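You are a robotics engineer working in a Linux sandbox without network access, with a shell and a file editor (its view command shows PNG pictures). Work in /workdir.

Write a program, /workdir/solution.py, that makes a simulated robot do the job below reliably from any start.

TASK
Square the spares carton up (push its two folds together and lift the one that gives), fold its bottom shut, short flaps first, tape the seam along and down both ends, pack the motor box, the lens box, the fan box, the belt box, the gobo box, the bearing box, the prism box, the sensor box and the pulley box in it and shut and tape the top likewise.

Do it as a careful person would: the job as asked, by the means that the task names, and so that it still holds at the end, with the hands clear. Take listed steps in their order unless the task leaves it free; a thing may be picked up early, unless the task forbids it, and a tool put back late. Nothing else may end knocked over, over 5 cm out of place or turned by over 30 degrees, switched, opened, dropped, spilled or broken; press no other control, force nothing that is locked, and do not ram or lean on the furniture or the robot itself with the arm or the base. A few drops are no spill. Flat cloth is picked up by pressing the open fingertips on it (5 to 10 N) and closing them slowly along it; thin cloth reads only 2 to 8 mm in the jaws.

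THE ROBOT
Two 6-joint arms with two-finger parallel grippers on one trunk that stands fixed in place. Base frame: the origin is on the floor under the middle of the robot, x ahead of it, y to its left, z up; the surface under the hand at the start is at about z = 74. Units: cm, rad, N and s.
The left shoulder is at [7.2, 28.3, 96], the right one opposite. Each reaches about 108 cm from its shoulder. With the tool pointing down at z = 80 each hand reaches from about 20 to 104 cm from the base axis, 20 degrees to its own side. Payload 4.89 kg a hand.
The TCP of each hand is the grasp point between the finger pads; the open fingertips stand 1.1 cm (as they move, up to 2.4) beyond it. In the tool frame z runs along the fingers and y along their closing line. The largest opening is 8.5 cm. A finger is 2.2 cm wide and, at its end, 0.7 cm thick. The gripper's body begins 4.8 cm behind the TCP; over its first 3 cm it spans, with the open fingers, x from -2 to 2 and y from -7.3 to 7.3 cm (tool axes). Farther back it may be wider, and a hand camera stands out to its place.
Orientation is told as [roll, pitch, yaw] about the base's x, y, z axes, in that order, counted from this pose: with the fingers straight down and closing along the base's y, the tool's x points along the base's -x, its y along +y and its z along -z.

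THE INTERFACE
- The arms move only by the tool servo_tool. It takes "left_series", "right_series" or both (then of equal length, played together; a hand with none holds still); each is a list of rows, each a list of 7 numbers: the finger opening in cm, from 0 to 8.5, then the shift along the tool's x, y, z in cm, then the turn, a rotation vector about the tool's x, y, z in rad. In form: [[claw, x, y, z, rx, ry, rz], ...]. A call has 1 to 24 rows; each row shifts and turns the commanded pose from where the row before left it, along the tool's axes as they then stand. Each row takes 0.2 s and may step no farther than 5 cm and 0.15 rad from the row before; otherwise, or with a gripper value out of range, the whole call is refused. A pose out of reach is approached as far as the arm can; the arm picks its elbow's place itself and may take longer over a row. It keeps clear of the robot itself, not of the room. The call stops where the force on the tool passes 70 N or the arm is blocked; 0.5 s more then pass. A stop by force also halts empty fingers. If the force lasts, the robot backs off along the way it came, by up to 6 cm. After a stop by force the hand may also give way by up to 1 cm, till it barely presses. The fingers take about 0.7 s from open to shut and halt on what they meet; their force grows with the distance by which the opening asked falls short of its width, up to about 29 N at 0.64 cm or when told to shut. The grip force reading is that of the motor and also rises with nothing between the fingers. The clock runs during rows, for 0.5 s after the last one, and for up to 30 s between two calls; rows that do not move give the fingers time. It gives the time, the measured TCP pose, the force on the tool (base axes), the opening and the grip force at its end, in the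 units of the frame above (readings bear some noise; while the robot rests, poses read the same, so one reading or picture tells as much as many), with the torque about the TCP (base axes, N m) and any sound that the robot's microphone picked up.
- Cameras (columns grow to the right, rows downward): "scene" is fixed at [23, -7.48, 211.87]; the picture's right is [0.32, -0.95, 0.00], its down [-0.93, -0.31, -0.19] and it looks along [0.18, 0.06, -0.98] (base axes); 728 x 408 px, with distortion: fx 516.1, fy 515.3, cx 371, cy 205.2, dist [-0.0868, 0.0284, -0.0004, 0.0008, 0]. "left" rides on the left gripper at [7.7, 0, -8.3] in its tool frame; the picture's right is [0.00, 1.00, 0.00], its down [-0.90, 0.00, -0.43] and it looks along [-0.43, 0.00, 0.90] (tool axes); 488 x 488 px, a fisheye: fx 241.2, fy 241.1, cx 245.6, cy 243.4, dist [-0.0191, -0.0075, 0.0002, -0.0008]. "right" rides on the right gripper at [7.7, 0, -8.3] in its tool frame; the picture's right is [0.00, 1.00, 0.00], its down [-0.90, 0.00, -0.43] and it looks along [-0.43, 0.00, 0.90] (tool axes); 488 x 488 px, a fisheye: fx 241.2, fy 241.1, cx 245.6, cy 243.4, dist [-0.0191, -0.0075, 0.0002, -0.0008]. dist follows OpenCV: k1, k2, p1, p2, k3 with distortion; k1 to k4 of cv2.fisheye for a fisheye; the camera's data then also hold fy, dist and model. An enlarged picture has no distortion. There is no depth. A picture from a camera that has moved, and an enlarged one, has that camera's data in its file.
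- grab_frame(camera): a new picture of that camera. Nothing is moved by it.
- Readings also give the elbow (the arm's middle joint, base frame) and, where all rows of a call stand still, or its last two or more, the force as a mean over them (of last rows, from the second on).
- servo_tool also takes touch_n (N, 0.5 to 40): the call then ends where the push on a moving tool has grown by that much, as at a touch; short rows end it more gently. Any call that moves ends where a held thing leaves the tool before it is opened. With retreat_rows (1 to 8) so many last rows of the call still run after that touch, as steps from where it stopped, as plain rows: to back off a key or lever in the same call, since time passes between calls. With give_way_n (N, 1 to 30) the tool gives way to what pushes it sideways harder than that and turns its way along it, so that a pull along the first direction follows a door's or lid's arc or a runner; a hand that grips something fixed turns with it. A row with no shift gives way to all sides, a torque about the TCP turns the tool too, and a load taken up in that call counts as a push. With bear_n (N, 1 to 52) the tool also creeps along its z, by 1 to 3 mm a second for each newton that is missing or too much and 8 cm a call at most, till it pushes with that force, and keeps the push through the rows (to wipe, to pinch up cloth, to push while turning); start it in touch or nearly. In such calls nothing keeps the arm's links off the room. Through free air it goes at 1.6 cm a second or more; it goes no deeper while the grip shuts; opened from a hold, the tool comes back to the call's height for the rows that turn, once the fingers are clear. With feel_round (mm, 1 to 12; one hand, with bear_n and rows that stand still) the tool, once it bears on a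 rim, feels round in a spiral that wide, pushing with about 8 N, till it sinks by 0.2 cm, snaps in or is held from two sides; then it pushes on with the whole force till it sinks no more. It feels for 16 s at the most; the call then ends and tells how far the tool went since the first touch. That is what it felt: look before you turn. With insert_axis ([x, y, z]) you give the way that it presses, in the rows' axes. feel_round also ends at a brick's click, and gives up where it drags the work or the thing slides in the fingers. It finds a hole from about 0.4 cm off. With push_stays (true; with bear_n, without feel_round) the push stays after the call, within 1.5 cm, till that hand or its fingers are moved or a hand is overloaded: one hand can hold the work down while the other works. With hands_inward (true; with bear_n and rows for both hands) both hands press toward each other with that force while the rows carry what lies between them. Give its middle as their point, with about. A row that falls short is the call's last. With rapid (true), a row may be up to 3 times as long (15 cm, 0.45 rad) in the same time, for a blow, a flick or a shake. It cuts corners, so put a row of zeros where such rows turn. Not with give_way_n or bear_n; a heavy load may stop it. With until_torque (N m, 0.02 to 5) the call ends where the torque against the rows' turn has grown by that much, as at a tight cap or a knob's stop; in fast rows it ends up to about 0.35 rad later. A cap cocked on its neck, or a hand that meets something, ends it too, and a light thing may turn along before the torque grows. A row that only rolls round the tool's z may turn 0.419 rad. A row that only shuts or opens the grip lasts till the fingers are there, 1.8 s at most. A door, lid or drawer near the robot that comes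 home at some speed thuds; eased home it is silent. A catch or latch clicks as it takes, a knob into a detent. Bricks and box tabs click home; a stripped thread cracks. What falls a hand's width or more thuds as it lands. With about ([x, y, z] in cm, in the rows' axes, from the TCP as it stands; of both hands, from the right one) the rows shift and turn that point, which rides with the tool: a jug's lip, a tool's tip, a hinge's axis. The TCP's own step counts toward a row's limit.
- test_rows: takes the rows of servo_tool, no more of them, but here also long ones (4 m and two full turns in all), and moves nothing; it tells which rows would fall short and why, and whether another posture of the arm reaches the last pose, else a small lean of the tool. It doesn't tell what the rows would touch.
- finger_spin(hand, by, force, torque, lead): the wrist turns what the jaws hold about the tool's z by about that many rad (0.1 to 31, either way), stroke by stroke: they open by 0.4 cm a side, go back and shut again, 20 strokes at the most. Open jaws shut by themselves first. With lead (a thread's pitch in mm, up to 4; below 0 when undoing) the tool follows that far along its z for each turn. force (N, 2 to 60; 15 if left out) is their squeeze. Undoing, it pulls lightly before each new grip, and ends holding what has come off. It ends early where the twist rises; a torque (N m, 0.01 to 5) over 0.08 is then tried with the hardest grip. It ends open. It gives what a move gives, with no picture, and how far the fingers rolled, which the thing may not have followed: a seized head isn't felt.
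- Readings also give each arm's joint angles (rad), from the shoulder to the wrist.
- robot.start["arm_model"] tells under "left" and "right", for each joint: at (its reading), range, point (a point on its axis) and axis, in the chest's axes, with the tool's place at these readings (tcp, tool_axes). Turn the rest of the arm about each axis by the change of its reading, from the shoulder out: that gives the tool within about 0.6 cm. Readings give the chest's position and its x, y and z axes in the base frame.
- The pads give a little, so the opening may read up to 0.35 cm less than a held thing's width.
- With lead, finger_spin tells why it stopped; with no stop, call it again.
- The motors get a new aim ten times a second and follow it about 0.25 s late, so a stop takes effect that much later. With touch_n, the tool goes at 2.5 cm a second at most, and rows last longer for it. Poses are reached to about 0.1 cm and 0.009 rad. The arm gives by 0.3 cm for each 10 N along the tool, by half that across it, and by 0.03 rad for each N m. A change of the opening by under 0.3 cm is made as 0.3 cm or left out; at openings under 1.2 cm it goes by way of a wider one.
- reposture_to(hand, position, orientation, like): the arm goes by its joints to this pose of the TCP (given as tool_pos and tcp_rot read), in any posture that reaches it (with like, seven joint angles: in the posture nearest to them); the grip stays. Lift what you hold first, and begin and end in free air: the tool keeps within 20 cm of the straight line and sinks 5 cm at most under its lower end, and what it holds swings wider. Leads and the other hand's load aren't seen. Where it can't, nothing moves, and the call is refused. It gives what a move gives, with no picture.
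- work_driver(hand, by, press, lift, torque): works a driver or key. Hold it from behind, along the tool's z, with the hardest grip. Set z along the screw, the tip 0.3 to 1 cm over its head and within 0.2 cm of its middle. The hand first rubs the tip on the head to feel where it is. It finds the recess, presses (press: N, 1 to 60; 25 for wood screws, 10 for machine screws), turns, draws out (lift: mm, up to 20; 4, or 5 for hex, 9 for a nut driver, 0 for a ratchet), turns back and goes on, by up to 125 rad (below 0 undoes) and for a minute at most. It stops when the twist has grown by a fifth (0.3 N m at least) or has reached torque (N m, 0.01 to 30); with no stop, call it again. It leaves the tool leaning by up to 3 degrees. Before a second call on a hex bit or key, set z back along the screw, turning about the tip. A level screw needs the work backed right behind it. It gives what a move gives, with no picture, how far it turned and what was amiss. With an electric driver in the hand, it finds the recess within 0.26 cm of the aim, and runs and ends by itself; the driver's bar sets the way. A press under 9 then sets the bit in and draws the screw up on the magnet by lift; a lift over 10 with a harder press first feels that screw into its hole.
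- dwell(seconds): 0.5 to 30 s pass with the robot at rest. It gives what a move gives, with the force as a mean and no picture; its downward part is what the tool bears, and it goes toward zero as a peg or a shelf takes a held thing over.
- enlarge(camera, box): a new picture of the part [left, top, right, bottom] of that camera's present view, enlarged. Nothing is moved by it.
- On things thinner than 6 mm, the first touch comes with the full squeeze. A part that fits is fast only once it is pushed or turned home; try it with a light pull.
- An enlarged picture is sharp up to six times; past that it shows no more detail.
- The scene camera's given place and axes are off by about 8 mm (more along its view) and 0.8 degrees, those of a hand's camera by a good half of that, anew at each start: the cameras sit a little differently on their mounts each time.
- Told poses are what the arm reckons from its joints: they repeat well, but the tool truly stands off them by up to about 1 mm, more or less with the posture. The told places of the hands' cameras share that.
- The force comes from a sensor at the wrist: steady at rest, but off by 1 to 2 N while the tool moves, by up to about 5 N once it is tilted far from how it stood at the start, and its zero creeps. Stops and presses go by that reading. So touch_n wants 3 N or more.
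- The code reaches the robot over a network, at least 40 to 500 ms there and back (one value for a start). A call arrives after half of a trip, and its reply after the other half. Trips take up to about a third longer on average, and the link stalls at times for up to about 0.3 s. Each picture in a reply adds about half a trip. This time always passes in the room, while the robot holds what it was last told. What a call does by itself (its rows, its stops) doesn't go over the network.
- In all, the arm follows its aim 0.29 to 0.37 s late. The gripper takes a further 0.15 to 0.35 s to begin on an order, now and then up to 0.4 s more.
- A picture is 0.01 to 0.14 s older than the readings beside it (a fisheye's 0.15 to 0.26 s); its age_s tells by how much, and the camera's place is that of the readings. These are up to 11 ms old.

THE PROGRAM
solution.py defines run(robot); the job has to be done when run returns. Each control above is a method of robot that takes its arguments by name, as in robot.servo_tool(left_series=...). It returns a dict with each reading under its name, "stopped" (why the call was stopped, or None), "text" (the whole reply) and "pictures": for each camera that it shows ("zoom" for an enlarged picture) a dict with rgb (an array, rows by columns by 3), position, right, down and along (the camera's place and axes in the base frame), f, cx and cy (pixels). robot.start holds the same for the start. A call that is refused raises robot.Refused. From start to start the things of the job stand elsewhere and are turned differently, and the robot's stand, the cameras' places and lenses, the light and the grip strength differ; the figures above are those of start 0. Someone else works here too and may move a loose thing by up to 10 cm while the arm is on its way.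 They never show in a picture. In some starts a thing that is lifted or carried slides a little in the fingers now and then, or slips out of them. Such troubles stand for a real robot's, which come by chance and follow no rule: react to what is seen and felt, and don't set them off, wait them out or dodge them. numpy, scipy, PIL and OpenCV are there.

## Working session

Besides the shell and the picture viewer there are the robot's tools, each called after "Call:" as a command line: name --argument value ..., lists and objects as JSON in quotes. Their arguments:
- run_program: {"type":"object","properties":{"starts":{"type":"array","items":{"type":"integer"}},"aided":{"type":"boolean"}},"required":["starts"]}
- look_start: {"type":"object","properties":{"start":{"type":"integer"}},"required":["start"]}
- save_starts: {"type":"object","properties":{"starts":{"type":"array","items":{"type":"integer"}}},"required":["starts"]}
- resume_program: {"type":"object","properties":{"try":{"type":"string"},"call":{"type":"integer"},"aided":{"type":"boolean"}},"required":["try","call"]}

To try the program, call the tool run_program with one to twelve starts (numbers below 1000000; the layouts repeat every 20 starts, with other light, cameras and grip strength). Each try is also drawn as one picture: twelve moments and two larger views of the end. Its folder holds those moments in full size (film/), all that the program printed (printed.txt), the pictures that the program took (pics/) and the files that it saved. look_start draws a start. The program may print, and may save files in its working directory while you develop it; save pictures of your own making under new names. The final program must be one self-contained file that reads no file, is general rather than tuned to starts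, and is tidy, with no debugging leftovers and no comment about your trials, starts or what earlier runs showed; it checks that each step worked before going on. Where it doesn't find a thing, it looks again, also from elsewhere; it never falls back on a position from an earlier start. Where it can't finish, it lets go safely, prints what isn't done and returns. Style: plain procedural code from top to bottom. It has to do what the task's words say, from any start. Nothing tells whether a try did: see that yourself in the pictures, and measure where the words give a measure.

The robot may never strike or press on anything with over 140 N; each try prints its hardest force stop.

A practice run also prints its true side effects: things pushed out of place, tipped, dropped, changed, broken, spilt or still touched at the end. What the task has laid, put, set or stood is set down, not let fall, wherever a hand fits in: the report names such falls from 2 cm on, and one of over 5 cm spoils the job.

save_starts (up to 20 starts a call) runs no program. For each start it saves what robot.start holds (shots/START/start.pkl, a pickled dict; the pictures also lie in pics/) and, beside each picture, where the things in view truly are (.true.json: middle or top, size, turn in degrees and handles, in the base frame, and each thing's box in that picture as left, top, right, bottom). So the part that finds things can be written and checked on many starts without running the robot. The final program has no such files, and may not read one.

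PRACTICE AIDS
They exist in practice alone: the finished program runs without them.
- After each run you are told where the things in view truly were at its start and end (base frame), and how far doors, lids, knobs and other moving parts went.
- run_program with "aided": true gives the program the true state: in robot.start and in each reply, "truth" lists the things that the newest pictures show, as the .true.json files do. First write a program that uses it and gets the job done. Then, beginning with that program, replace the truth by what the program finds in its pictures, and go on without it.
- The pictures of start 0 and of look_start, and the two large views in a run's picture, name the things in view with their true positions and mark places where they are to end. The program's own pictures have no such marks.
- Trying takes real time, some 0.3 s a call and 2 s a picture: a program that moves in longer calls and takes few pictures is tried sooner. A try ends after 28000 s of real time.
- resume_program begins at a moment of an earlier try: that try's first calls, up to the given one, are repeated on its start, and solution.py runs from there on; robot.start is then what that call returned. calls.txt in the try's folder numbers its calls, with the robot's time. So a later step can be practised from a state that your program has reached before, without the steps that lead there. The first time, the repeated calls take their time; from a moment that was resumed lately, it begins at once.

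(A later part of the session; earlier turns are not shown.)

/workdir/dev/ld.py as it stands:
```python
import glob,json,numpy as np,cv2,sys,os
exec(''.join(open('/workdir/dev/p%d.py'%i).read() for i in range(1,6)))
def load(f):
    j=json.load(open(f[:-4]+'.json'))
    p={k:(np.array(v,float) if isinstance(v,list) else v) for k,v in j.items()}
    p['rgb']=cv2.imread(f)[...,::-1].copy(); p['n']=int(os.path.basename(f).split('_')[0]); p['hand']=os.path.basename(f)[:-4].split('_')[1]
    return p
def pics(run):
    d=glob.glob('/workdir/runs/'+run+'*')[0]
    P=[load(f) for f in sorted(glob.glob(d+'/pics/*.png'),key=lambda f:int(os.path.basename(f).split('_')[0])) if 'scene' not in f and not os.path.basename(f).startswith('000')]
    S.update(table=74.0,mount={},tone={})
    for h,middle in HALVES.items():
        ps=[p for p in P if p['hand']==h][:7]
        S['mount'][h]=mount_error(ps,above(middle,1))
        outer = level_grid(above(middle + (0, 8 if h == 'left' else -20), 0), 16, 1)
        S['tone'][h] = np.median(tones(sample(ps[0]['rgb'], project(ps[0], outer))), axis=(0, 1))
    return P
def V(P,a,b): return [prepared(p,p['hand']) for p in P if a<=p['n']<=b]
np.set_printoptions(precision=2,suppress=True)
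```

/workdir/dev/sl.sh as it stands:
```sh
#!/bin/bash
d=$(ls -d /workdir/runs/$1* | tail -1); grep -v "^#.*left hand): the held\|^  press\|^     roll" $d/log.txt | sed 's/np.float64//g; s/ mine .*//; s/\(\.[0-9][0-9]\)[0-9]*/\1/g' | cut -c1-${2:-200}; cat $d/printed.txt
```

```bash
cd /workdir/dev; ./sl.sh 110_start214 200 | cut -c1-220 | head -150; ls ../runs/110_start214 | head -30
```

```text
== survey1 at #33 t59
     table 73.96
  pick('lens', 0) #42 -> ((-47.17), 4.2)
  lower(-55, 0, 4.2) #45 -> 0.07
  move_box('lens',) #48 -> None
  pick('gobo', 0) #55 -> ((-85.38), 3.8)
  lower(-55, 0, 3.8) #58 -> 0.02
  move_box('gobo',) #61 -> None
  pick('motor', 0) #68 -> ((-98.58), 4.6)
  lower(-55, 0, 4.6) #71 -> 0.11
  move_box('motor',) #74 -> None
  pick('pulley', 0) #81 -> ((-72.17), 3.2)
  lower(-55, 0, 3.2) #84 -> 0.07
  move_box('pulley',) #87 -> None
  look_at_flat() #92 -> [ 33.29  -9.2  -95.75]
  close_in(19.5, 8) #98 -> 19.37
  look_at_flat(16,) #105 -> [ 49.75 -13.04 -82.5 ]
  slide_flat() #105 -> None
== make_room1 at #105 t212
  push_folds(42, 0.6) #118 -> None
  look_at_carton() #123 -> 0
== square_up1 at #123 t263
  close_in(10.9, 14) #127 -> 10.69
== turn_carton1 at #133 t294
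     -> [1] 
  look_at_carton() #138 -> 0
  close_in(10.9, 14) #141 -> 10.9
== turn_carton2 at #146 t321
     -> [0] 
  look_at_carton() #151 -> 0
== stand_carton1 at #151 t326
== stand_carton2 at #151 t326
== fold_short_flaps1 at #155 t340
     -> True 
== fold_long_flaps1 at #167 t371
     -> True 
  look_at_carton() #174 -> 0
  look_at_gun() #181 -> [ 43.85 -44.38 -11.89]
   slide #190 0.11 -2.8 true -0.04 -0.4
== take_gun1 at #190 t411
     -> True 
   slide #194 0.14 -3.8 true -0.01 -1.0
   slide #197 0.14 -5.2 true -0.07 -0.5
   slide #221 0.10 -5.1 true -0.06 -0.8
   slide #258 0.19 -2.9 true 0.01 0.1
   slide #291 0.12 -4.4 true -0.00 -1.5
   slide #293 0.12 -4.4 true -0.18 -3.9
   slide #297 -0.68 18.9 true -1.06 18.4
== tape_seam1 at #297 t584
#299 servo t588 L [ 65.    4.3 103.9] [-0.1  0.3 -0.7] 7.01 R [ 49.1 -50.9  98.3] [0.1 4.4 9.9] 2.59 stopped in row 3 (right hand): the force on the tool passed its limit at 79 N (the readings are fro
== put_gun_back1 at #302 t594
#317 SHORT t622 L [ 65.    4.4 103.9] [-0.2  0.3 -0.6] 7.01 R [ 38.9 -47.3 121.4] [-0.7 -0.1 -0.5] 5.57   the right hand fell short {'right': array([ 38.1, -47. , 121.2])} [-0.77, -0.44, 0.0, 1.71, 1.
  look_at_gun(16, 60) #321 -> None
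  find_fallen_gun() #338 -> (array([ 54.53, -42.7 ,  76.78]), (147.16), (-18.58), (0.0))
== carry_gun_home1 at #346 t679
  look_at_gun(16, 60) #365 -> None
  find_fallen_gun() #382 -> (array([ 54.61, -42.57,  76.9 ]), (147.98), (-16.69), (0.0))
== carry_gun_home2 at #397 t788
  look_at_gun(16, 60) #416 -> None
  find_fallen_gun() #433 -> (array([ 62.85, -46.77,  75.7 ]), (129.01), (-10.02), (90.0))
== carry_gun_home3 at #448 t903
  look_at_gun(16, 60) #467 -> None
  find_fallen_gun() #484 -> (array([ 55.94, -69.9 ,  76.49]), (66.72), (-1.03), (0.0))
== carry_gun_home4 at #499 t1012
  look_at_gun(16, 60) #518 -> None
  find_fallen_gun() #535 -> (array([ 44.33, -45.39,  90.84]), (174.74), (56.52), (-90.0))
== carry_gun_home5 at #543 t1096
#546 SHORT t1100 L [ 48.  24. 104.] [-0.4  0.5 -0.8] 7.01 R [ 45.  -45.5 101.6] [-0.3  0.5  0.4] 5.57   the right hand fell short {'right': array([ 40.5, -43. , 103.8])} [-0.46, -0.24, 0.0, 2.10, 1.82
#549 SHORT t1104 L [ 48.  24. 104.] [-0.4  0.6 -0.8] 7.01 R [ 45.  -45.5 101.6] [-0.3  0.2  0.2] 5.57   the right hand fell short {'right': array([ 47.6, -45.2, 102.7])} [-0.46, -0.24, 0.0, 2.10, 1.82
#552 SHORT t1107 L [ 48.  24. 104.] [-0.8  0.6 -0.6] 7.01 R [ 44.8 -45.6 101.7] [-0.4  0.8  0.2] 5.57   the right hand fell short {'right': array([ 39.1, -45.2, 113.4])} [-0.46, -0.25, 0.0, 2.10, 1.82
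#555 SHORT t1110 L [ 48.  24. 104.] [-0.4  0.5 -0.7] 7.01 R [ 44.9 -45.7 101.7] [-0.3  0.8  0.2] 5.57   the right hand fell short {'right': array([ 47.6, -45.2, 112.7])} [-0.47, -0.24, 0.0, 2.10, 1.81
#558 SHORT t1114 L [ 48.  24. 104.] [-0.4  0.6 -0.6] 7.01 R [ 44.7 -45.8 101.9] [-0.7  0.2  0.3] 5.57   the right hand fell short {'right': array([ 38.1, -47. , 121.2])} [-0.47, -0.25, 0.0, 2.10, 1.80
#561 SHORT t1117 L [ 48.  24. 104.] [-0.5  0.6 -0.8] 7.01 R [ 44.7 -45.9 101.9] [-0.7  0.1  0.8] 5.57   the right hand fell short {'right': array([ 47.6, -45.2, 120.7])} [-0.48, -0.25, 0.0, 2.10, 1.80
  look_at_gun(16, 60) #562 -> None
#565 SHORT t1122 L [ 48.5  23.1 106.2] [-0.7  1.1 -0.6] 7.01 R [ 44.7 -46.  106. ] [-1.   0.3  0.4] 5.57   the left hand fell short {'left': array([ 58.5,   6. , 111.7]), 'right': array([ 72.5, -46. ,
  find_fallen_gun() #579 -> (array([ 44.52, -45.65,  90.34]), (157.08), (41.32), (180.0))
== carry_gun_home6 at #587 t1170
#590 SHORT t1174 L [ 48.  24. 104.] [-0.9 -0.1 -1.1] 7.01 R [ 45.7 -46.2 100.7] [-0.5  0.4 -0.3] 5.57   the right hand fell short {'right': array([ 40.5, -43. , 103.8])} [-0.46, -0.22, 0.0, 2.11, 1.87
#593 SHORT t1178 L [ 48.  24. 104.] [-0.9 -0.1 -1.1] 7.01 R [ 45.8 -46.3 100.7] [-0.7  0.5  0.4] 5.57   the right hand fell short {'right': array([ 47.6, -45.2, 102.7])} [-0.46, -0.22, 0.0, 2.11, 1.87
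#596 SHORT t1181 L [ 48.  24. 104.] [-0.6 -0.3 -1.1] 7.01 R [ 45.6 -46.4 100.8] [-0.9  1.   0.5] 5.57   the right hand fell short {'right': array([ 39.1, -45.2, 113.4])} [-0.46, -0.22, 0.0, 2.11, 1.86
#599 SHORT t1185 L [ 48.  24. 104.] [-0.8  0.  -1.1] 7.01 R [ 45.6 -46.5 100.8] [-0.7  0.6  0.2] 5.57   the right hand fell short {'right': array([ 47.6, -45.2, 112.7])} [-0.47, -0.22, 0.0, 2.11, 1.86
#602 SHORT t1188 L [ 48.  24. 104.] [-0.6 -0.2 -0.9] 7.01 R [ 45.5 -46.5 100.9] [-1.2  0.7  0.4] 5.57   the right hand fell short {'right': array([ 38.1, -47. , 121.2])} [-0.47, -0.22, 0.0, 2.11, 1.86
#605 SHORT t1192 L [ 48.  24. 104.] [-0.7 -0.1 -1. ] 7.01 R [ 45.5 -46.6 101. ] [-0.5  0.7  0.2] 5.57   the right hand fell short {'right': array([ 47.6, -45.2, 120.7])} [-0.48, -0.23, 0.0, 2.11, 1.85
  look_at_gun(16, 60) #606 -> None
#609 SHORT t1196 L [ 48.5  23.1 106.2] [-0.8  0.9 -0.7] 7.01 R [ 45.5 -46.7 105.9] [-0.8  0.2 -0.1] 5.57   the left hand fell short {'left': array([ 58.5,   6. , 111.7]), 'right': array([ 72.5, -46. ,
  find_fallen_gun() #623 -> (array([ 44.67, -46.11,  89.35]), (166.10), (45.80), (-90.0))
== carry_gun_home7 at #631 t1245
== fetch_gun1 at #631 t1245
#634 SHORT t1249 L [ 48.1  21.6 106.7] [-1.   0.6 -0.9] 7.01 R [ 46.5 -45.1 106.5] [-1.  -0.4  0.1] 5.47   the left hand fell short {'left': array([ 49.2,  -4.8, 114. ]), 'right': array([ 49.2, -22.9,
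#639 SHORT t1255 L [ 47.3  18.8 108.1] [-0.7  0.2 -1. ] 7.01 R [ 46.5 -45.  106.6] [-0.9  0.5  0.2] 5.47   the left hand fell short {'left': array([ 42. ,  -1.3, 118. ]), 'right': array([ 54.7, -28.6,
#644 SHORT t1260 L [ 47.8  17.1 109.2] [-1.3  0.1 -0.6] 7.01 R [ 46.5 -45.  106.6] [-0.6  0.6  0.1] 5.47   the left hand fell short {'left': array([ 53.5,  -3.6, 123.7]), 'right': array([ 44.7, -22.6,
TROUBLE #646 the carton was not found as it should stand look_at_carton:740 < seal:1485 < shut_bottom:1593 < run:1625 < run:1732 < <module>:74
END #648
The tape gun slipped and is not back in its place.
Stopped because the carton was not found as it should stand. Not done: shutting and taping the bottom, turning the carton upright, packing the boxes, shutting and taping the top.
calls.txt
film
film.png
log.txt
pics
printed.txt
q004.pkl
q005.pkl
q008.pkl
q009.pkl
q012.pkl
q013.pkl
q016.pkl
q017.pkl
q020.pkl
q021.pkl
q024.pkl
q025.pkl
q028.pkl
q029.pkl
q038.pkl
q051.pkl
q064.pkl
q077.pkl
q091.pkl
q092.pkl
q104.pkl
q105.pkl
q122.pkl
q123.pkl
```

View /workdir/runs/110_start214/film.png

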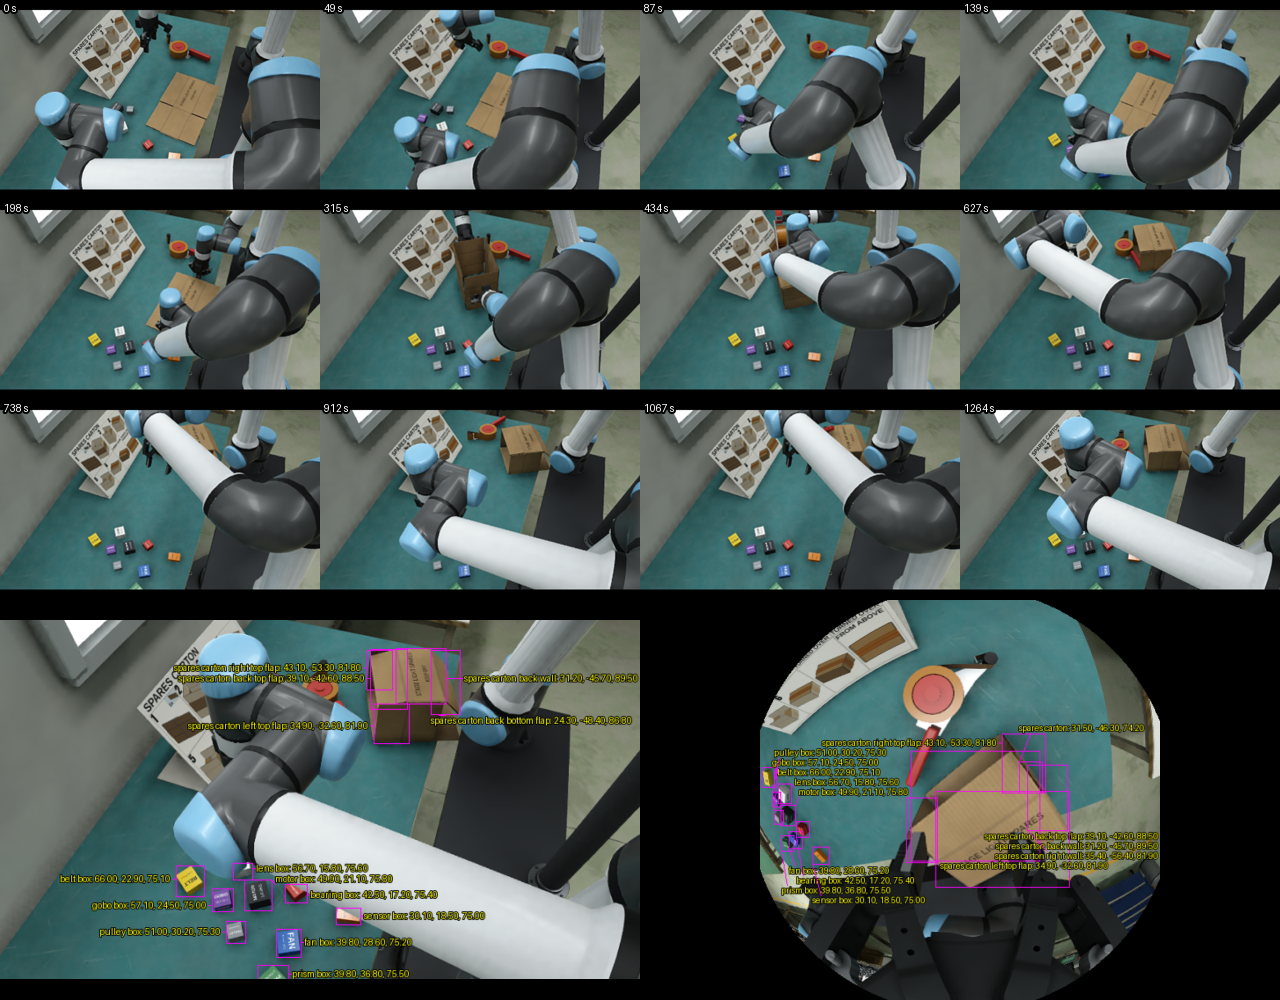

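```bash
cd /workdir/dev; grep -nE '^#(19[4-9]|2[0-9][0-9]|30[0-2]) ' ../runs/110_start214/log.txt | cut -c1-200 | sed 's/ L \[[^]]*\] \[[^]]*\] [0-9.]*//' | head -120
```

```text
49:#234 servo t478 R [ 54.  -17.1 111.1] [-2.2  1.8 -0.2] 2.21 stopped in row 3 (left hand): the held thing left the tool;  
55:#288 servo t567 R [ 36.3   7.5 101.7] [-2.3  1.1 -3. ] 2.23 stopped in row 4 (left hand): the held thing left the tool;  
60:#299 servo t588 R [ 49.1 -50.9  98.3] [0.1 4.4 9.9] 2.59 stopped in row 3 (right hand): the force on the tool passed its limit at 79 N (the readings are 
```

```bash
cd /workdir/dev; cat lg.py | head -40; sed -n 36,62p ../runs/110_start214/log.txt | cut -c1-260; sed -n 190,302p ../runs/110_start214/calls.txt | cut -c1-160 | head -20; ls ../runs/110_start214/ | tr '\n' ' '; cat dbg.py
```

```text
# python3 lg.py RUN : anomalies of each start of a run
import sys,glob,re
for d in sorted(glob.glob('/workdir/runs/'+sys.argv[1]+'*')):
    L=open(d+'/log.txt').read().split('\n'); print('#####',d[14:],L[-2][:60])
    n={}
    for l in L:
        m=re.match(r'  (\w+)\(',l); k=m and m[1]
        m2=re.match(r'== ([a-z_]+)\d',l); k=k or m2 and m2[1]
        if k: n[k]=n.get(k,0)+1
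        bad=(re.search(r'TROUBLE|SHORT|REFUSED|Traceback|Error|search_boxes|tip_flat|move_box.{5,12}, 30|-> False|thud|passed|blocked|crack',l) or k=='pick' and l.endswith('None') or k=='close_in' and l.endswith('None')
             or l.startswith('#') and 'held thing' in l and float(re.findall(r'\] ([\d.]+) R',l)[0])<5.5 or l.startswith('#') and 'right hand): the held' in l or k=='press' and not -0.7<float(l.split('->')[1])<0.3)
        if bad: print('  ',l[:int(sys.argv[2]) if len(sys.argv)>2 else 200])
    print('   ',' '.join('%s:%d'%(k,n.get(k,0)) for k in ('pick','slide_flat','push_folds','turn_carton','look_at_carton','look_at_gun','fold_long_flaps','tape_seam','put_in')))
    rolls=[l for l in L if l.startswith('     roll #')]
    print('    rips',[len(re.findall(r'\dr( |$)',l)) for l in rolls],'snaps',sum(l.startswith('#') and 'snap' in l for l in L),'tape',[min(map(float,re.findall(r'-?[\d.]+',l))) for l in L if re.match(r'     -> \w+ \[',l)])
    print('    flapF',re.findall(r'-> \w+ (-?[\d.]{1,4})\d*$','\n'.join(l for l in L if l.startswith('     ->')),re.M),'slid',[round(float(l.split()[1]),2) for l in L if l.startswith('     slid')],'table',[round(float(l.split()[1]),2) for l in L if l.startswith('     table')])
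  press('left', 26) #166 -> -0.27546030521325315
== fold_long_flaps1 at #167 t371 mine [ 50.19 -13.47 -55.42] true [44.9, -17.7, 86.4] -55.0 90 in [51.2, -13.4, 90.6] -55.0 bbf=90 bw=91 fbf=90 lbf=90 lw=89 rbf=90 rw=89
     -> True 
  look_at_carton() #174 -> 0
  look_at_gun() #181 -> [ 43.85 -44.38 -11.89]
   slide #190 0.11 -2.8 true -0.04 -0.4
== take_gun1 at #190 t411 mine [ 51.24 -13.53 -55.68] true [45.0, -17.7, 86.4] -55.0 90 in [51.3, -13.4, 90.6] -55.0 bbf=90 btf=7 bw=91 fbf=90 ftf=-5 lbf=90 lw=89 rbf=90 rw=89
     -> True 
   slide #194 0.14 -3.8 true -0.01 -1.0
   slide #197 0.14 -5.2 true -0.07 -0.5
     roll #217 2.21 11.3,-4.5@125:0.4/1.9 11.3,-4.5@125:0.4/1.6 11.3,-4.5@125:2.5/1.2 11.3,-4.5@125:4.8/1.1 11.3,-4.5@132:5.7/1.0 11.3,-4.5@132:6.4/1.0 11.3,-4.0@132:5.9/0.9 11.3,-4.3@132:7.2/0.9 11.3,-3.6@132:6.1/0.9 11.3,-3.9@132:7.5/0.9 11.3,-3.9@125:5.6/0.
   slide #221 0.10 -5.1 true -0.06 -0.8
     roll #233 2.21 10.6,0.0@70:0.1/1.9 10.6,0.0@70:-0.1/1.6 10.6,0.0@70:-0.2/1.3 10.6,0.0@70:0.3/1.0 10.6,0.0@70:1.3/0.8 10.6,0.0@70:10.1/0.7 10.4,0.0@70:8.7/0.7 10.0,0.0@70:8.6/0.7 9.0,0.0@70:8.7/0.7 8.0,0.0@70:8.9/0.7
#234 servo t478 L [47.4 -8.  99.4] [-0.4  0.3 -1. ] 6.89 R [ 54.  -17.1 111.1] [-2.2  1.8 -0.2] 2.21 stopped in row 3 (left hand): the held thing left the tool;  
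     roll #243 2.21 6.5,0.0@66:12.9/0.8 4.5,0.0@66:9.5/0.8 2.0,0.0@66:9.0/0.8 -0.5,0.0@66:8.3/0.8 -3.0,0.0@66:10.2/0.8 -5.5,0.0@66:9.1/0.8 -8.0,0.0@66:9.2/0.8 -9.5,0.0@66:9.3/0.8
     roll #245 2.21 -10.0,0.0@50:6.1/0.9 -10.0,0.0@30:5.2/0.9
  press('left', 28) #252 -> -0.13878088056320767
     roll #254 2.21 -11.0,0.0@30:1.5/0.6 -11.8,0.0@30:-0.1/0.4
   slide #258 0.19 -2.9 true 0.01 0.1
#288 servo t567 L [ 58.2 -16.   99.5] [-0.6  0.7 -0.5] 7.01 R [ 36.3   7.5 101.7] [-2.3  1.1 -3. ] 2.23 stopped in row 4 (left hand): the held thing left the tool;  
   slide #291 0.12 -4.4 true -0.00 -1.5
   slide #293 0.12 -4.4 true -0.18 -3.9
   slide #297 -0.68 18.9 true -1.06 18.4
== tape_seam1 at #297 t584 mine [ 50.76 -13.85 -55.68] true [54.3, -49.1, 87.6] -91.0 90 in [61.9, -49.8, 91.9] -91.0 bbf=82 btf=7 bw=91 fbf=2 ftf=-5 lbf=89 lw=89 rbf=90 rw=89
#299 servo t588 L [ 65.    4.3 103.9] [-0.1  0.3 -0.7] 7.01 R [ 49.1 -50.9  98.3] [0.1 4.4 9.9] 2.59 stopped in row 3 (right hand): the force on the tool passed its limit at 79 N (the readings are from after the stop); the commanded pose is now the measured on
== put_gun_back1 at #302 t594 mine [ 50.76 -13.85 -55.68] true [41.9, -46.8, 82.6] -70.0 45 in [44.1, -45.6, 91.0] -70.0 bbf=36 btf=7 bw=88 fbf=-14 ftf=-5 lbf=89 lw=89 rbf=82 rw=92
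#317 SHORT t622 L [ 65.    4.4 103.9] [-0.2  0.3 -0.6] 7.01 R [ 38.9 -47.3 121.4] [-0.7 -0.1 -0.5] 5.57   the right hand fell short {'right': array([ 38.1, -47. , 121.2])} [-0.775, -0.44, 0.0, 1.717, 1.185, 1.328, -1.798]
190 411.5 s grab_frame
191 412.9 s servo_tool
192 415.8 s reposture_to
193 417.2 s dwell
194 417.6 s grab_frame
195 420.3 s servo_tool
196 421.8 s dwell
197 422.2 s grab_frame
198 423.7 s servo_tool
199 425.2 s dwell
200 426.8 s servo_tool
201 428.1 s servo_tool
202 429.4 s servo_tool
203 430.8 s servo_tool
204 432.5 s servo_tool
205 433.9 s servo_tool
206 435.1 s servo_tool
207 436.4 s servo_tool
208 437.7 s servo_tool
209 439.0 s servo_tool
calls.txt film film.png log.txt pics printed.txt q004.pkl q005.pkl q008.pkl q009.pkl q012.pkl q013.pkl q016.pkl q017.pkl q020.pkl q021.pkl q024.pkl q025.pkl q028.pkl q029.pkl q038.pkl q051.pkl q064.pkl q077.pkl q091.pkl q092.pkl q104.pkl q105.pkl q122.pkl q123.pkl q137.pkl q138.pkl q150.pkl q151.pkl q171.pkl q174.pkl q178.pkl q181.pkl q186.pkl q190.pkl q194.pkl q197.pkl q221.pkl q258.pkl q291.pkl q297.pkl q306.pkl q309.pkl q312.pkl q315.pkl q318.pkl q321.pkl q325.pkl q326.pkl q329.pkl q330.pkl q333.pkl q334.pkl q337.pkl q338.pkl q350.pkl q353.pkl q356.pkl q359.pkl q362.pkl q365.pkl q369.pkl q370.pkl q373.pkl q374.pkl q377.pkl q378.pkl q381.pkl q382.pkl q401.pkl q404.pkl q407.pkl q410.pkl q413.pkl q416.pkl q420.pkl q421.pkl q424.pkl q425.pkl q428.pkl q429.pkl q432.pkl q433.pkl q452.pkl q455.pkl q458.pkl q461.pkl q464.pkl q467.pkl q471.pkl q472.pkl q475.pkl q476.pkl q479.pkl q480.pkl q483.pkl q484.pkl q503.pkl q506.pkl q509.pkl q512.pkl q515.pkl q518.pkl q522.pkl q523.pkl q526.pkl q527.pkl q530.pkl q531.pkl q534.pkl q535.pkl q547.pkl q550.pkl q553.pkl q556.pkl q559.pkl q562.pkl q566.pkl q567.pkl q570.pkl q571.pkl q574.pkl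 q575.pkl q578.pkl q579.pkl q591.pkl q594.pkl q597.pkl q600.pkl q603.pkl q606.pkl q610.pkl q611.pkl q614.pkl q615.pkl q618.pkl q619.pkl q622.pkl q623.pkl q635.pkl q636.pkl q640.pkl q641.pkl q645.pkl q646.pkl solution.py state_carry_gun_home1.pkl state_carry_gun_home2.pkl state_carry_gun_home3.pkl state_carry_gun_home4.pkl state_carry_gun_home5.pkl state_carry_gun_home6.pkl state_carry_gun_home7.pkl state_fetch_gun1.pkl state_fold_long_flaps1.pkl state_fold_short_flaps1.pkl state_make_room1.pkl state_put_gun_back1.pkl state_square_up1.pkl state_stand_carton1.pkl state_stand_carton2.pkl state_survey1.pkl state_take_gun1.pkl state_tape_seam1.pkl state_turn_carton1.pkl state_turn_carton2.pkl 
# ======== dev only
import pickle, builtins, traceback, warnings, time
warnings.filterwarnings('ignore')
np.set_printoptions(precision=2, suppress=True, linewidth=170)
D = dict(n=0, T={}, pics=0, verbose=False)
def log(*a):
    with open('log.txt', 'a') as f: builtins.print(*a, file=f)
_call = call
def call(name, **args):
    D['n'] += 1
    if D['n'] > D.get('n0', 0) + 1300: raise RuntimeError('too many calls')
    try: r = _call(name, **args)
    except Exception as e:
        log('#%d %s REFUSED %s' % (D['n'], name, e)); raise
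    if r.get('truth'):
        D['last'] = {t['name']: t for t in r['truth']}; D['T'].update(D['last'])
    for k, p in (r.get('pictures') or {}).items():
        pickle.dump(dict(p, truth=D.get('last'), cam=args.get('camera'), reading={a: b for a, b in S['reading'].items() if a not in ('pictures', 'truth', 'text', 'arm_model')}), open('q%03d.pkl' % D['n'], 'wb'))
    extra = [l[:200] for l in r['text'].split('\n') if l and l.split(':')[0] not in r and name in ('servo_tool', 'reposture_to')]
    if r.get('stops so far') and r.get('stops so far') != D.get('stops'): D['stops'] = r.get('stops so far'); extra.append(D['stops'])
    if 'held thing' in (r.get('stopped') or '') and gap('left') > 5.5 and gap('right') > 3 and not extra and not r.get('heard'): return r
    if D['verbose'] and name not in ('grab_frame', 'enlarge') or extra or (r.get('stopped') and ('touch_n' not in args or 'passed' in r['stopped'] or 'blocked' in r['stopped'])) or (r.get('heard') or 'rip') != 'rip':
        st(name[:5], *extra)
    return r
def st(tag='', *more):
    r = S['reading']
    log('#%d %s t%.0f' % (D['n'], tag, r['time']), 'L', pose('left')[0].round(1), force('left').round(1), gap('left'), 'R', pose('right')[0].round(1), force('right').round(1), gap('right'), (r['stopped'] or '')[:(300 if 'passed' in (r['stopped'] or '') or 'block' in (r['stopped'] or '') else 60)], r.get('heard') or '', *more)
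def shot(name, cam='scene', box=None):
    r = call('grab_frame', camera=cam) if box is None else call('enlarge', camera=cam, box=box)
    p = next(iter(r['pictures'].values())); cv2.imwrite('v_%s.png' % name, p['rgb'][..., ::-1])
    T = D.get('last', {}); c = T.get('spares carton', {})
    log('   ', name, '#%d' % D['n'], c.get('centre'), c.get('yaw'), c.get('tilt'), 'in', T.get('spares carton inside', {}).get('top'), T.get('spares carton inside', {}).get('yaw'),
        ' '.join('%s=%.1f' % (''.join(w[0] for w in n.split()[2:]), t['now']) for n, t in sorted(T.items()) if 'now' in t))
    return p
def dev_init(robot, n0=0):
    S.update(robot=robot, heard='', moved=False, table=74.0, reading=robot.start, mount={}, packed=[], missed=[]); S['tone'] = {}
    D['n'] = D['n0'] = n0
    if 'left_tool_pos' not in robot.start: rest()
    r = S['reading']
    S['aim'] = {h: pose(h) for h in HANDS}
    S['opening'] = {h: 0 if r[h + '_grasp_force'] > 10 and gap(h) < 3 else min(8.5, gap(h)) for h in HANDS}
    for t in robot.start.get('truth') or []: D['T'][t['name']] = t

def keep(tag):
    """state for a later resume"""
    pickle.dump({k: v for k, v in S.items() if k not in ('robot', 'reading')}, open('state_%s.pkl' % tag, 'wb'))
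    c = D['T'].get('spares carton', {}); i = D['T'].get('spares carton inside', {})
    log('== %s at #%d t%.0f' % (tag, D['n'], S['reading']['time']), 'mine', S.get('carton'), 'true', c.get('centre'), c.get('yaw'), c.get('tilt'), 'in', i.get('top'), i.get('yaw'),
        ' '.join('%s=%.0f' % (''.join(w[0] for w in n.split()[2:]), t['now']) for n, t in sorted(D['T'].items()) if 'now' in t and abs(t['now']) > 2))
def traced(name):
    f = globals()[name]
    def g(*a, **k):
        r = f(*a, **k)
        log('  %s%s #%d ->' % (name, tuple(x for x in a if isinstance(x, (str, int, float))), D['n']), r)
        return r
    globals()[name] = g

_move = move
def move(*a, **k):
    why = _move(*a, **k)
    if why and 'fell short' in why: st('SHORT', why, {h: (w if isinstance(w, tuple) else w[-1])[0].round(1) for h, w in k.items() if h in HANDS}, S['reading'][why.split()[1] + '_joint angles'])
    return why
def restore(robot, blob, n0):
    import base64, zlib
    dev_init(robot, n0); aim = S['aim']
    S.update(pickle.loads(zlib.decompress(base64.b64decode(blob))))
    S.setdefault('slide', (0, 0))
    if 'table tone' in S: S['tone'] = S.pop('table tone')
def staged(name):
    f = globals()[name]
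    def g(*a, **k):
        r = f(*a, **k)
        D[name] = D.get(name, 0) + 1
        keep('%s%d' % (name, D[name]))
        if r is not None: log('     ->', r, '')
        if name == 'survey': log('     table', S['table'])
        return r
    globals()[name] = g
_roll = roll
def roll(points, normal, newtons):
    for p in points:
        push = _roll([p], normal, newtons)
        D.setdefault('rolls', []).append('%.1f,%.1f@%d:%.1f/%.1f%s' % (*p, push, S['face'], (S['reading'].get('heard') or ' ')[0].strip()))
    if len(points) > 1 or points[0][2] > 40 and points[0][0] < -11 and 'snap' in S['heard']: log('     roll #%d' % D['n'], gap('right'), ' '.join(D.pop('rolls')))
    return push
_see_slide = see_slide
def see_slide():
    _see_slide(); g = D.get('last', {}).get('red tape gun'); p, R = pose('right'); true = ''
    if g: c, h = [(vec(*x) - p) @ R @ DOWN for x in (g['centre'], g['handles'][0])]; true = '%.2f %.1f' % (c[0] - 4.5, np.degrees(np.arctan((h[2] - c[2] - 0.025) / 9.35)))
    log('   slide #%d %.2f %.1f true' % (D['n'], *S['slide']), true)
def instrument():
    for n in ('pick', 'lower', 'look_at_flat', 'look_at_carton', 'look_at_gun', 'search_boxes', 'close_in', 'press', 'slide_flat', 'push_folds', 'tip_flat', 'move_box', 'find_fallen_gun'): traced(n)
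    for n in ('survey', 'make_room', 'square_up', 'turn_carton', 'stand_carton', 'fold_short_flaps', 'fold_long_flaps', 'take_gun', 'tape_seam', 'put_gun_back', 'is_taped', 'put_in', 'pack', 'carry_gun_home', 'fetch_gun'): staged(n)
    globals()['STEPS'] = tuple((a, globals()[f.__name__]) for a, f in STEPS)
    def init(self, *a): log('TROUBLE #%d' % D['n'], *a, ' < '.join('%s:%d' % (f.name, f.lineno) for f in traceback.extract_stack()[-2:-9:-1] if f.name != 'g')); Exception.__init__(self, *a)
    Trouble.__init__ = init
```

```bash
cd /workdir/dev; grep 'roll #' ../runs/110_start214/log.txt; echo; grep 'roll #' ../runs/110_start210/log.txt; cat qv.py; cat tl.py
```

```text
     roll #217 2.21 11.3,-4.5@125:0.4/1.9 11.3,-4.5@125:0.4/1.6 11.3,-4.5@125:2.5/1.2 11.3,-4.5@125:4.8/1.1 11.3,-4.5@132:5.7/1.0 11.3,-4.5@132:6.4/1.0 11.3,-4.0@132:5.9/0.9 11.3,-4.3@132:7.2/0.9 11.3,-3.6@132:6.1/0.9 11.3,-3.9@132:7.5/0.9 11.3,-3.9@125:5.6/0.9 11.3,-3.3@123:5.5/0.9 11.3,-2.6@118:5.2/0.9 11.3,-2.0@113:5.7/0.9 11.3,-1.3@110:5.2/0.9 11.3,-0.7@110:5.3/0.9 11.3,-0.0@110:1.3/0.6 11.3,0.6@110:0.1/0.4
     roll #233 2.21 10.6,0.0@70:0.1/1.9 10.6,0.0@70:-0.1/1.6 10.6,0.0@70:-0.2/1.3 10.6,0.0@70:0.3/1.0 10.6,0.0@70:1.3/0.8 10.6,0.0@70:10.1/0.7 10.4,0.0@70:8.7/0.7 10.0,0.0@70:8.6/0.7 9.0,0.0@70:8.7/0.7 8.0,0.0@70:8.9/0.7
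     roll #243 2.21 6.5,0.0@66:12.9/0.8 4.5,0.0@66:9.5/0.8 2.0,0.0@66:9.0/0.8 -0.5,0.0@66:8.3/0.8 -3.0,0.0@66:10.2/0.8 -5.5,0.0@66:9.1/0.8 -8.0,0.0@66:9.2/0.8 -9.5,0.0@66:9.3/0.8
     roll #245 2.21 -10.0,0.0@50:6.1/0.9 -10.0,0.0@30:5.2/0.9
     roll #254 2.21 -11.0,0.0@30:1.5/0.6 -11.8,0.0@30:-0.1/0.4

     roll #227 2.2 11.3,-4.5@125:0.8/1.9 11.3,-4.5@125:0.8/1.6 11.3,-4.5@125:3.4/1.3 11.3,-4.5@125:5.2/1.1r 11.3,-3.9@125:4.0/1.0 11.3,-3.3@123:4.9/1.0r 11.3,-2.6@118:4.0/0.9 11.3,-2.0@113:5.5/0.9 11.3,-1.3@110:4.6/0.8r 11.3,-0.7@110:4.7/0.7 11.3,-0.0@110:4.7/0.7 11.3,0.6@110:1.5/0.4r
     roll #242 2.2 10.6,0.0@70:0.6/1.9 10.6,0.0@70:0.5/1.6 10.6,0.0@70:0.2/1.3 10.6,0.0@70:0.9/1.0 10.6,0.0@70:7.5/0.9 10.4,0.0@70:8.5/0.9 10.0,0.0@70:9.7/0.9 9.0,0.0@70:7.8/0.9 8.0,0.0@70:8.5/0.9r
     roll #252 2.2 6.5,0.0@66:11.3/0.9r 4.5,0.0@66:9.0/0.9r 2.0,0.0@66:8.6/0.9r -0.5,0.0@66:6.7/0.9r -3.0,0.0@66:9.2/0.9r -5.5,0.0@66:9.9/0.9r -8.0,0.0@66:7.0/0.8r -9.5,0.0@66:9.1/0.8r
     roll #254 2.2 -10.0,0.0@50:6.7/0.9 -10.0,0.0@30:4.9/0.9
     roll #262 2.2 -11.0,0.0@30:2.6/0.7 -11.8,0.0@30:-0.2/0.5
     roll #289 2.23 -11.3,-1.0@5:0.4/2.0 -11.3,-1.0@5:0.6/1.7 -11.3,-1.0@5:1.6/1.4 -11.3,-1.0@5:0.8/1.1 -11.3,-1.0@5:0.4/0.8 -11.3,-1.0@5:4.1/0.6 -11.3,-1.3@5:4.7/0.6r -11.3,-1.6@5:4.4/0.6 -11.3,-2.0@5:4.9/0.6 -11.3,-2.3@5:2.8/0.5 -11.3,-2.7@5:5.7/0.5r -11.3,-3.0@5:4.8/0.5 -11.3,-3.4@6:3.1/0.5 -11.3,-3.7@7:5.0/0.5 -11.3,-4.1@8:5.3/0.5 -11.3,-4.4@9:3.2/0.5 -11.3,-4.8@10:5.2/0.5r -11.3,-4.9@25:2.7/0.4 -11.3,-4.9@35:4.6/0.5 -11.3,-4.9@44:4.4/0.5 -11.3,-4.9@48:3.9/0.5s
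     roll #620 2.2 11.3,-4.5@125:0.5/1.9 11.3,-4.5@125:0.3/1.6 11.3,-4.5@125:3.1/1.3 11.3,-4.5@125:4.9/1.1r 11.3,-3.9@125:3.1/0.9 11.3,-3.3@123:4.8/0.9r 11.3,-2.6@118:4.9/0.8 11.3,-2.0@113:5.2/0.8r 11.3,-1.3@110:5.7/0.8 11.3,-0.7@110:5.0/0.8 11.3,-0.0@110:2.2/0.5 11.3,0.6@110:0.1/0.3
     roll #636 2.2 10.6,0.0@70:0.9/1.9 10.6,0.0@70:0.9/1.6 10.6,0.0@70:0.5/1.3 10.6,0.0@70:0.5/1.0 10.6,0.0@70:0.6/0.7 10.6,0.0@70:8.9/0.6r 10.4,0.0@70:7.0/0.6 10.0,0.0@70:7.7/0.6 9.0,0.0@70:8.2/0.5 8.0,0.0@70:8.4/0.5r
     roll #646 2.2 6.5,0.0@66:11.1/0.6r 4.5,0.0@66:9.8/0.6r 2.0,0.0@66:7.5/0.6r -0.5,0.0@66:8.8/0.6r -3.0,0.0@66:8.6/0.6r -5.5,0.0@66:9.2/0.6r -8.0,0.0@66:9.5/0.6r -9.5,0.0@66:9.5/0.6r
     roll #648 2.2 -10.0,0.0@50:4.6/0.6 -10.0,0.0@30:5.8/0.6
     roll #656 2.2 -11.0,0.0@30:4.3/0.6 -11.8,0.0@30:0.0/0.3
     roll #682 2.23 -11.3,-1.0@5:-0.2/2.0 -11.3,-1.0@5:-0.5/1.7 -11.3,-1.0@5:-0.2/1.4 -11.3,-1.0@5:-0.3/1.1 -11.3,-1.0@5:0.3/0.8 -11.3,-1.0@5:4.5/0.6r -11.3,-1.3@5:6.3/0.6 -11.3,-1.6@5:4.0/0.6 -11.3,-2.0@5:3.6/0.6 -11.3,-2.3@5:5.7/0.6r -11.3,-2.7@5:4.8/0.6 -11.3,-3.0@5:6.3/0.6 -11.3,-3.4@6:5.0/0.6 -11.3,-3.7@7:4.2/0.6 -11.3,-4.1@8:4.6/0.6 -11.3,-4.4@9:4.4/0.6r -11.3,-4.6@25:3.2/0.5 -11.3,-4.6@35:3.8/0.5 -11.3,-4.6@44:3.5/0.5 -11.3,-4.6@48:4.8/0.6s
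# python3 qv.py RUN cols scale calls... -> /tmp/m.png of pickled pictures (crop optional via env CROP=l,t,r,b)
import sys,glob,pickle,os,cv2,numpy as np
d=sorted(glob.glob('/workdir/runs/'+sys.argv[1]+'*'))[-1]; cols=int(sys.argv[2]); sc=float(sys.argv[3])
ns=sys.argv[4:] or [f[-8:-4].strip('q/') for f in sorted(glob.glob(d+'/q*.pkl'))]
ims=[]
for n in ns:
    im=pickle.load(open(d+'/q%03d.pkl'%int(n),'rb'))['rgb'][...,::-1]
    if os.environ.get('CROP'): l,t,r,b=map(int,os.environ['CROP'].split(',')); im=im[t:b,l:r]
    im=cv2.resize(im,None,fx=sc,fy=sc,interpolation=cv2.INTER_CUBIC); cv2.putText(im,str(n),(4,16),0,0.6,(0,255,255),2); ims.append(im)
h=max(i.shape[0] for i in ims); w=max(i.shape[1] for i in ims)
W=np.zeros((h*-(-len(ims)//cols),w*cols,3),np.uint8)
for k,i in enumerate(ims): W[k//cols*h:k//cols*h+i.shape[0],k%cols*w:k%cols*w+i.shape[1]]=i
cv2.imwrite('/tmp/m.png',W); print(W.shape,ns)
from ld import *
import pickle,re
def legs(vs):
    out=[]
    for v,s in zip(vs,(-END,END)):
        zs=np.arange(0.6,9.01,0.1)
        pts=np.array([[on_carton(s,w,-z) for w in (-1.3,0,1.3,-5,5)] for z in zs])
        o=tones(sample(v['smooth'],project(v,pts)))@(1,-1); c=np.median(o[:,:3],axis=1)-o[:,3:].mean(1)
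        on=c>0.5*np.percentile(c,85)
        out.append('%.1f'%(zs[on.argmin()] if not on.all() else 9)+('-gap-%.1f'%zs[on.argmin()+on[on.argmin():].argmax()] if on[on.argmin():].any() and not on.all() else ''))
    return out
if __name__=='__main__':
  for f in sorted(glob.glob('/workdir/runs/*/log.txt')):
    d=os.path.dirname(f)
    if int(f.split('/')[3][:3])<int(sys.argv[1]): continue
    T=open(f).read()
    for m in re.finditer(r'== (is_taped\d) at #(\d+)',T):
        n=int(m[2]); S.update(pickle.load(open(d+'/state_%s.pkl'%m[1],'rb')))
        if 'table tone' in S: S['tone']=S.pop('table tone')
        qs=[q for q in sorted(glob.glob(d+'/q*.pkl'),key=lambda q:int(q.split('/q')[-1][:-4])) if int(q.split('/q')[-1][:-4])<=n][-2:]
        ps=[pickle.load(open(q,'rb')) for q in qs]
        try: vs=[prepared({k:(np.array(x) if isinstance(x,list) and k!='truth' else x) for k,x in p.items()},p['cam']) for p in ps]
        except Exception as e: print(d,e); continue
        l=[x for x in T[:m.start()].split('\n') if x.startswith('     roll') and '@110' in x]
        r=' '.join(p[0]+p[3] for p in re.findall(r'11\.3,(-?[\d.]+)@1\d\d:(-?[\d.]+)/(-?[\d.]+)(\w?)',l[-1]) if p[3]) if l else ''
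        print(d.split('/')[-1],S['top'],*legs(vs),'|',r)
```

```bash
cd /workdir/dev; python3 - <<'E'
import pickle,cv2,numpy as np
ims=[]
for n in (186,197,221,258,291,297):
    p=pickle.load(open('/workdir/runs/110_start214/q%03d.pkl'%n,'rb'))
    im=np.ascontiguousarray(p['rgb'][...,::-1]); cv2.putText(im,str(n),(5,25),0,1,(255,255,255),2); ims.append(im)
cv2.imwrite('/tmp/m.png',np.vstack([np.hstack(ims[:3]),np.hstack(ims[3:])]))
E
```

```text
(no output)
```

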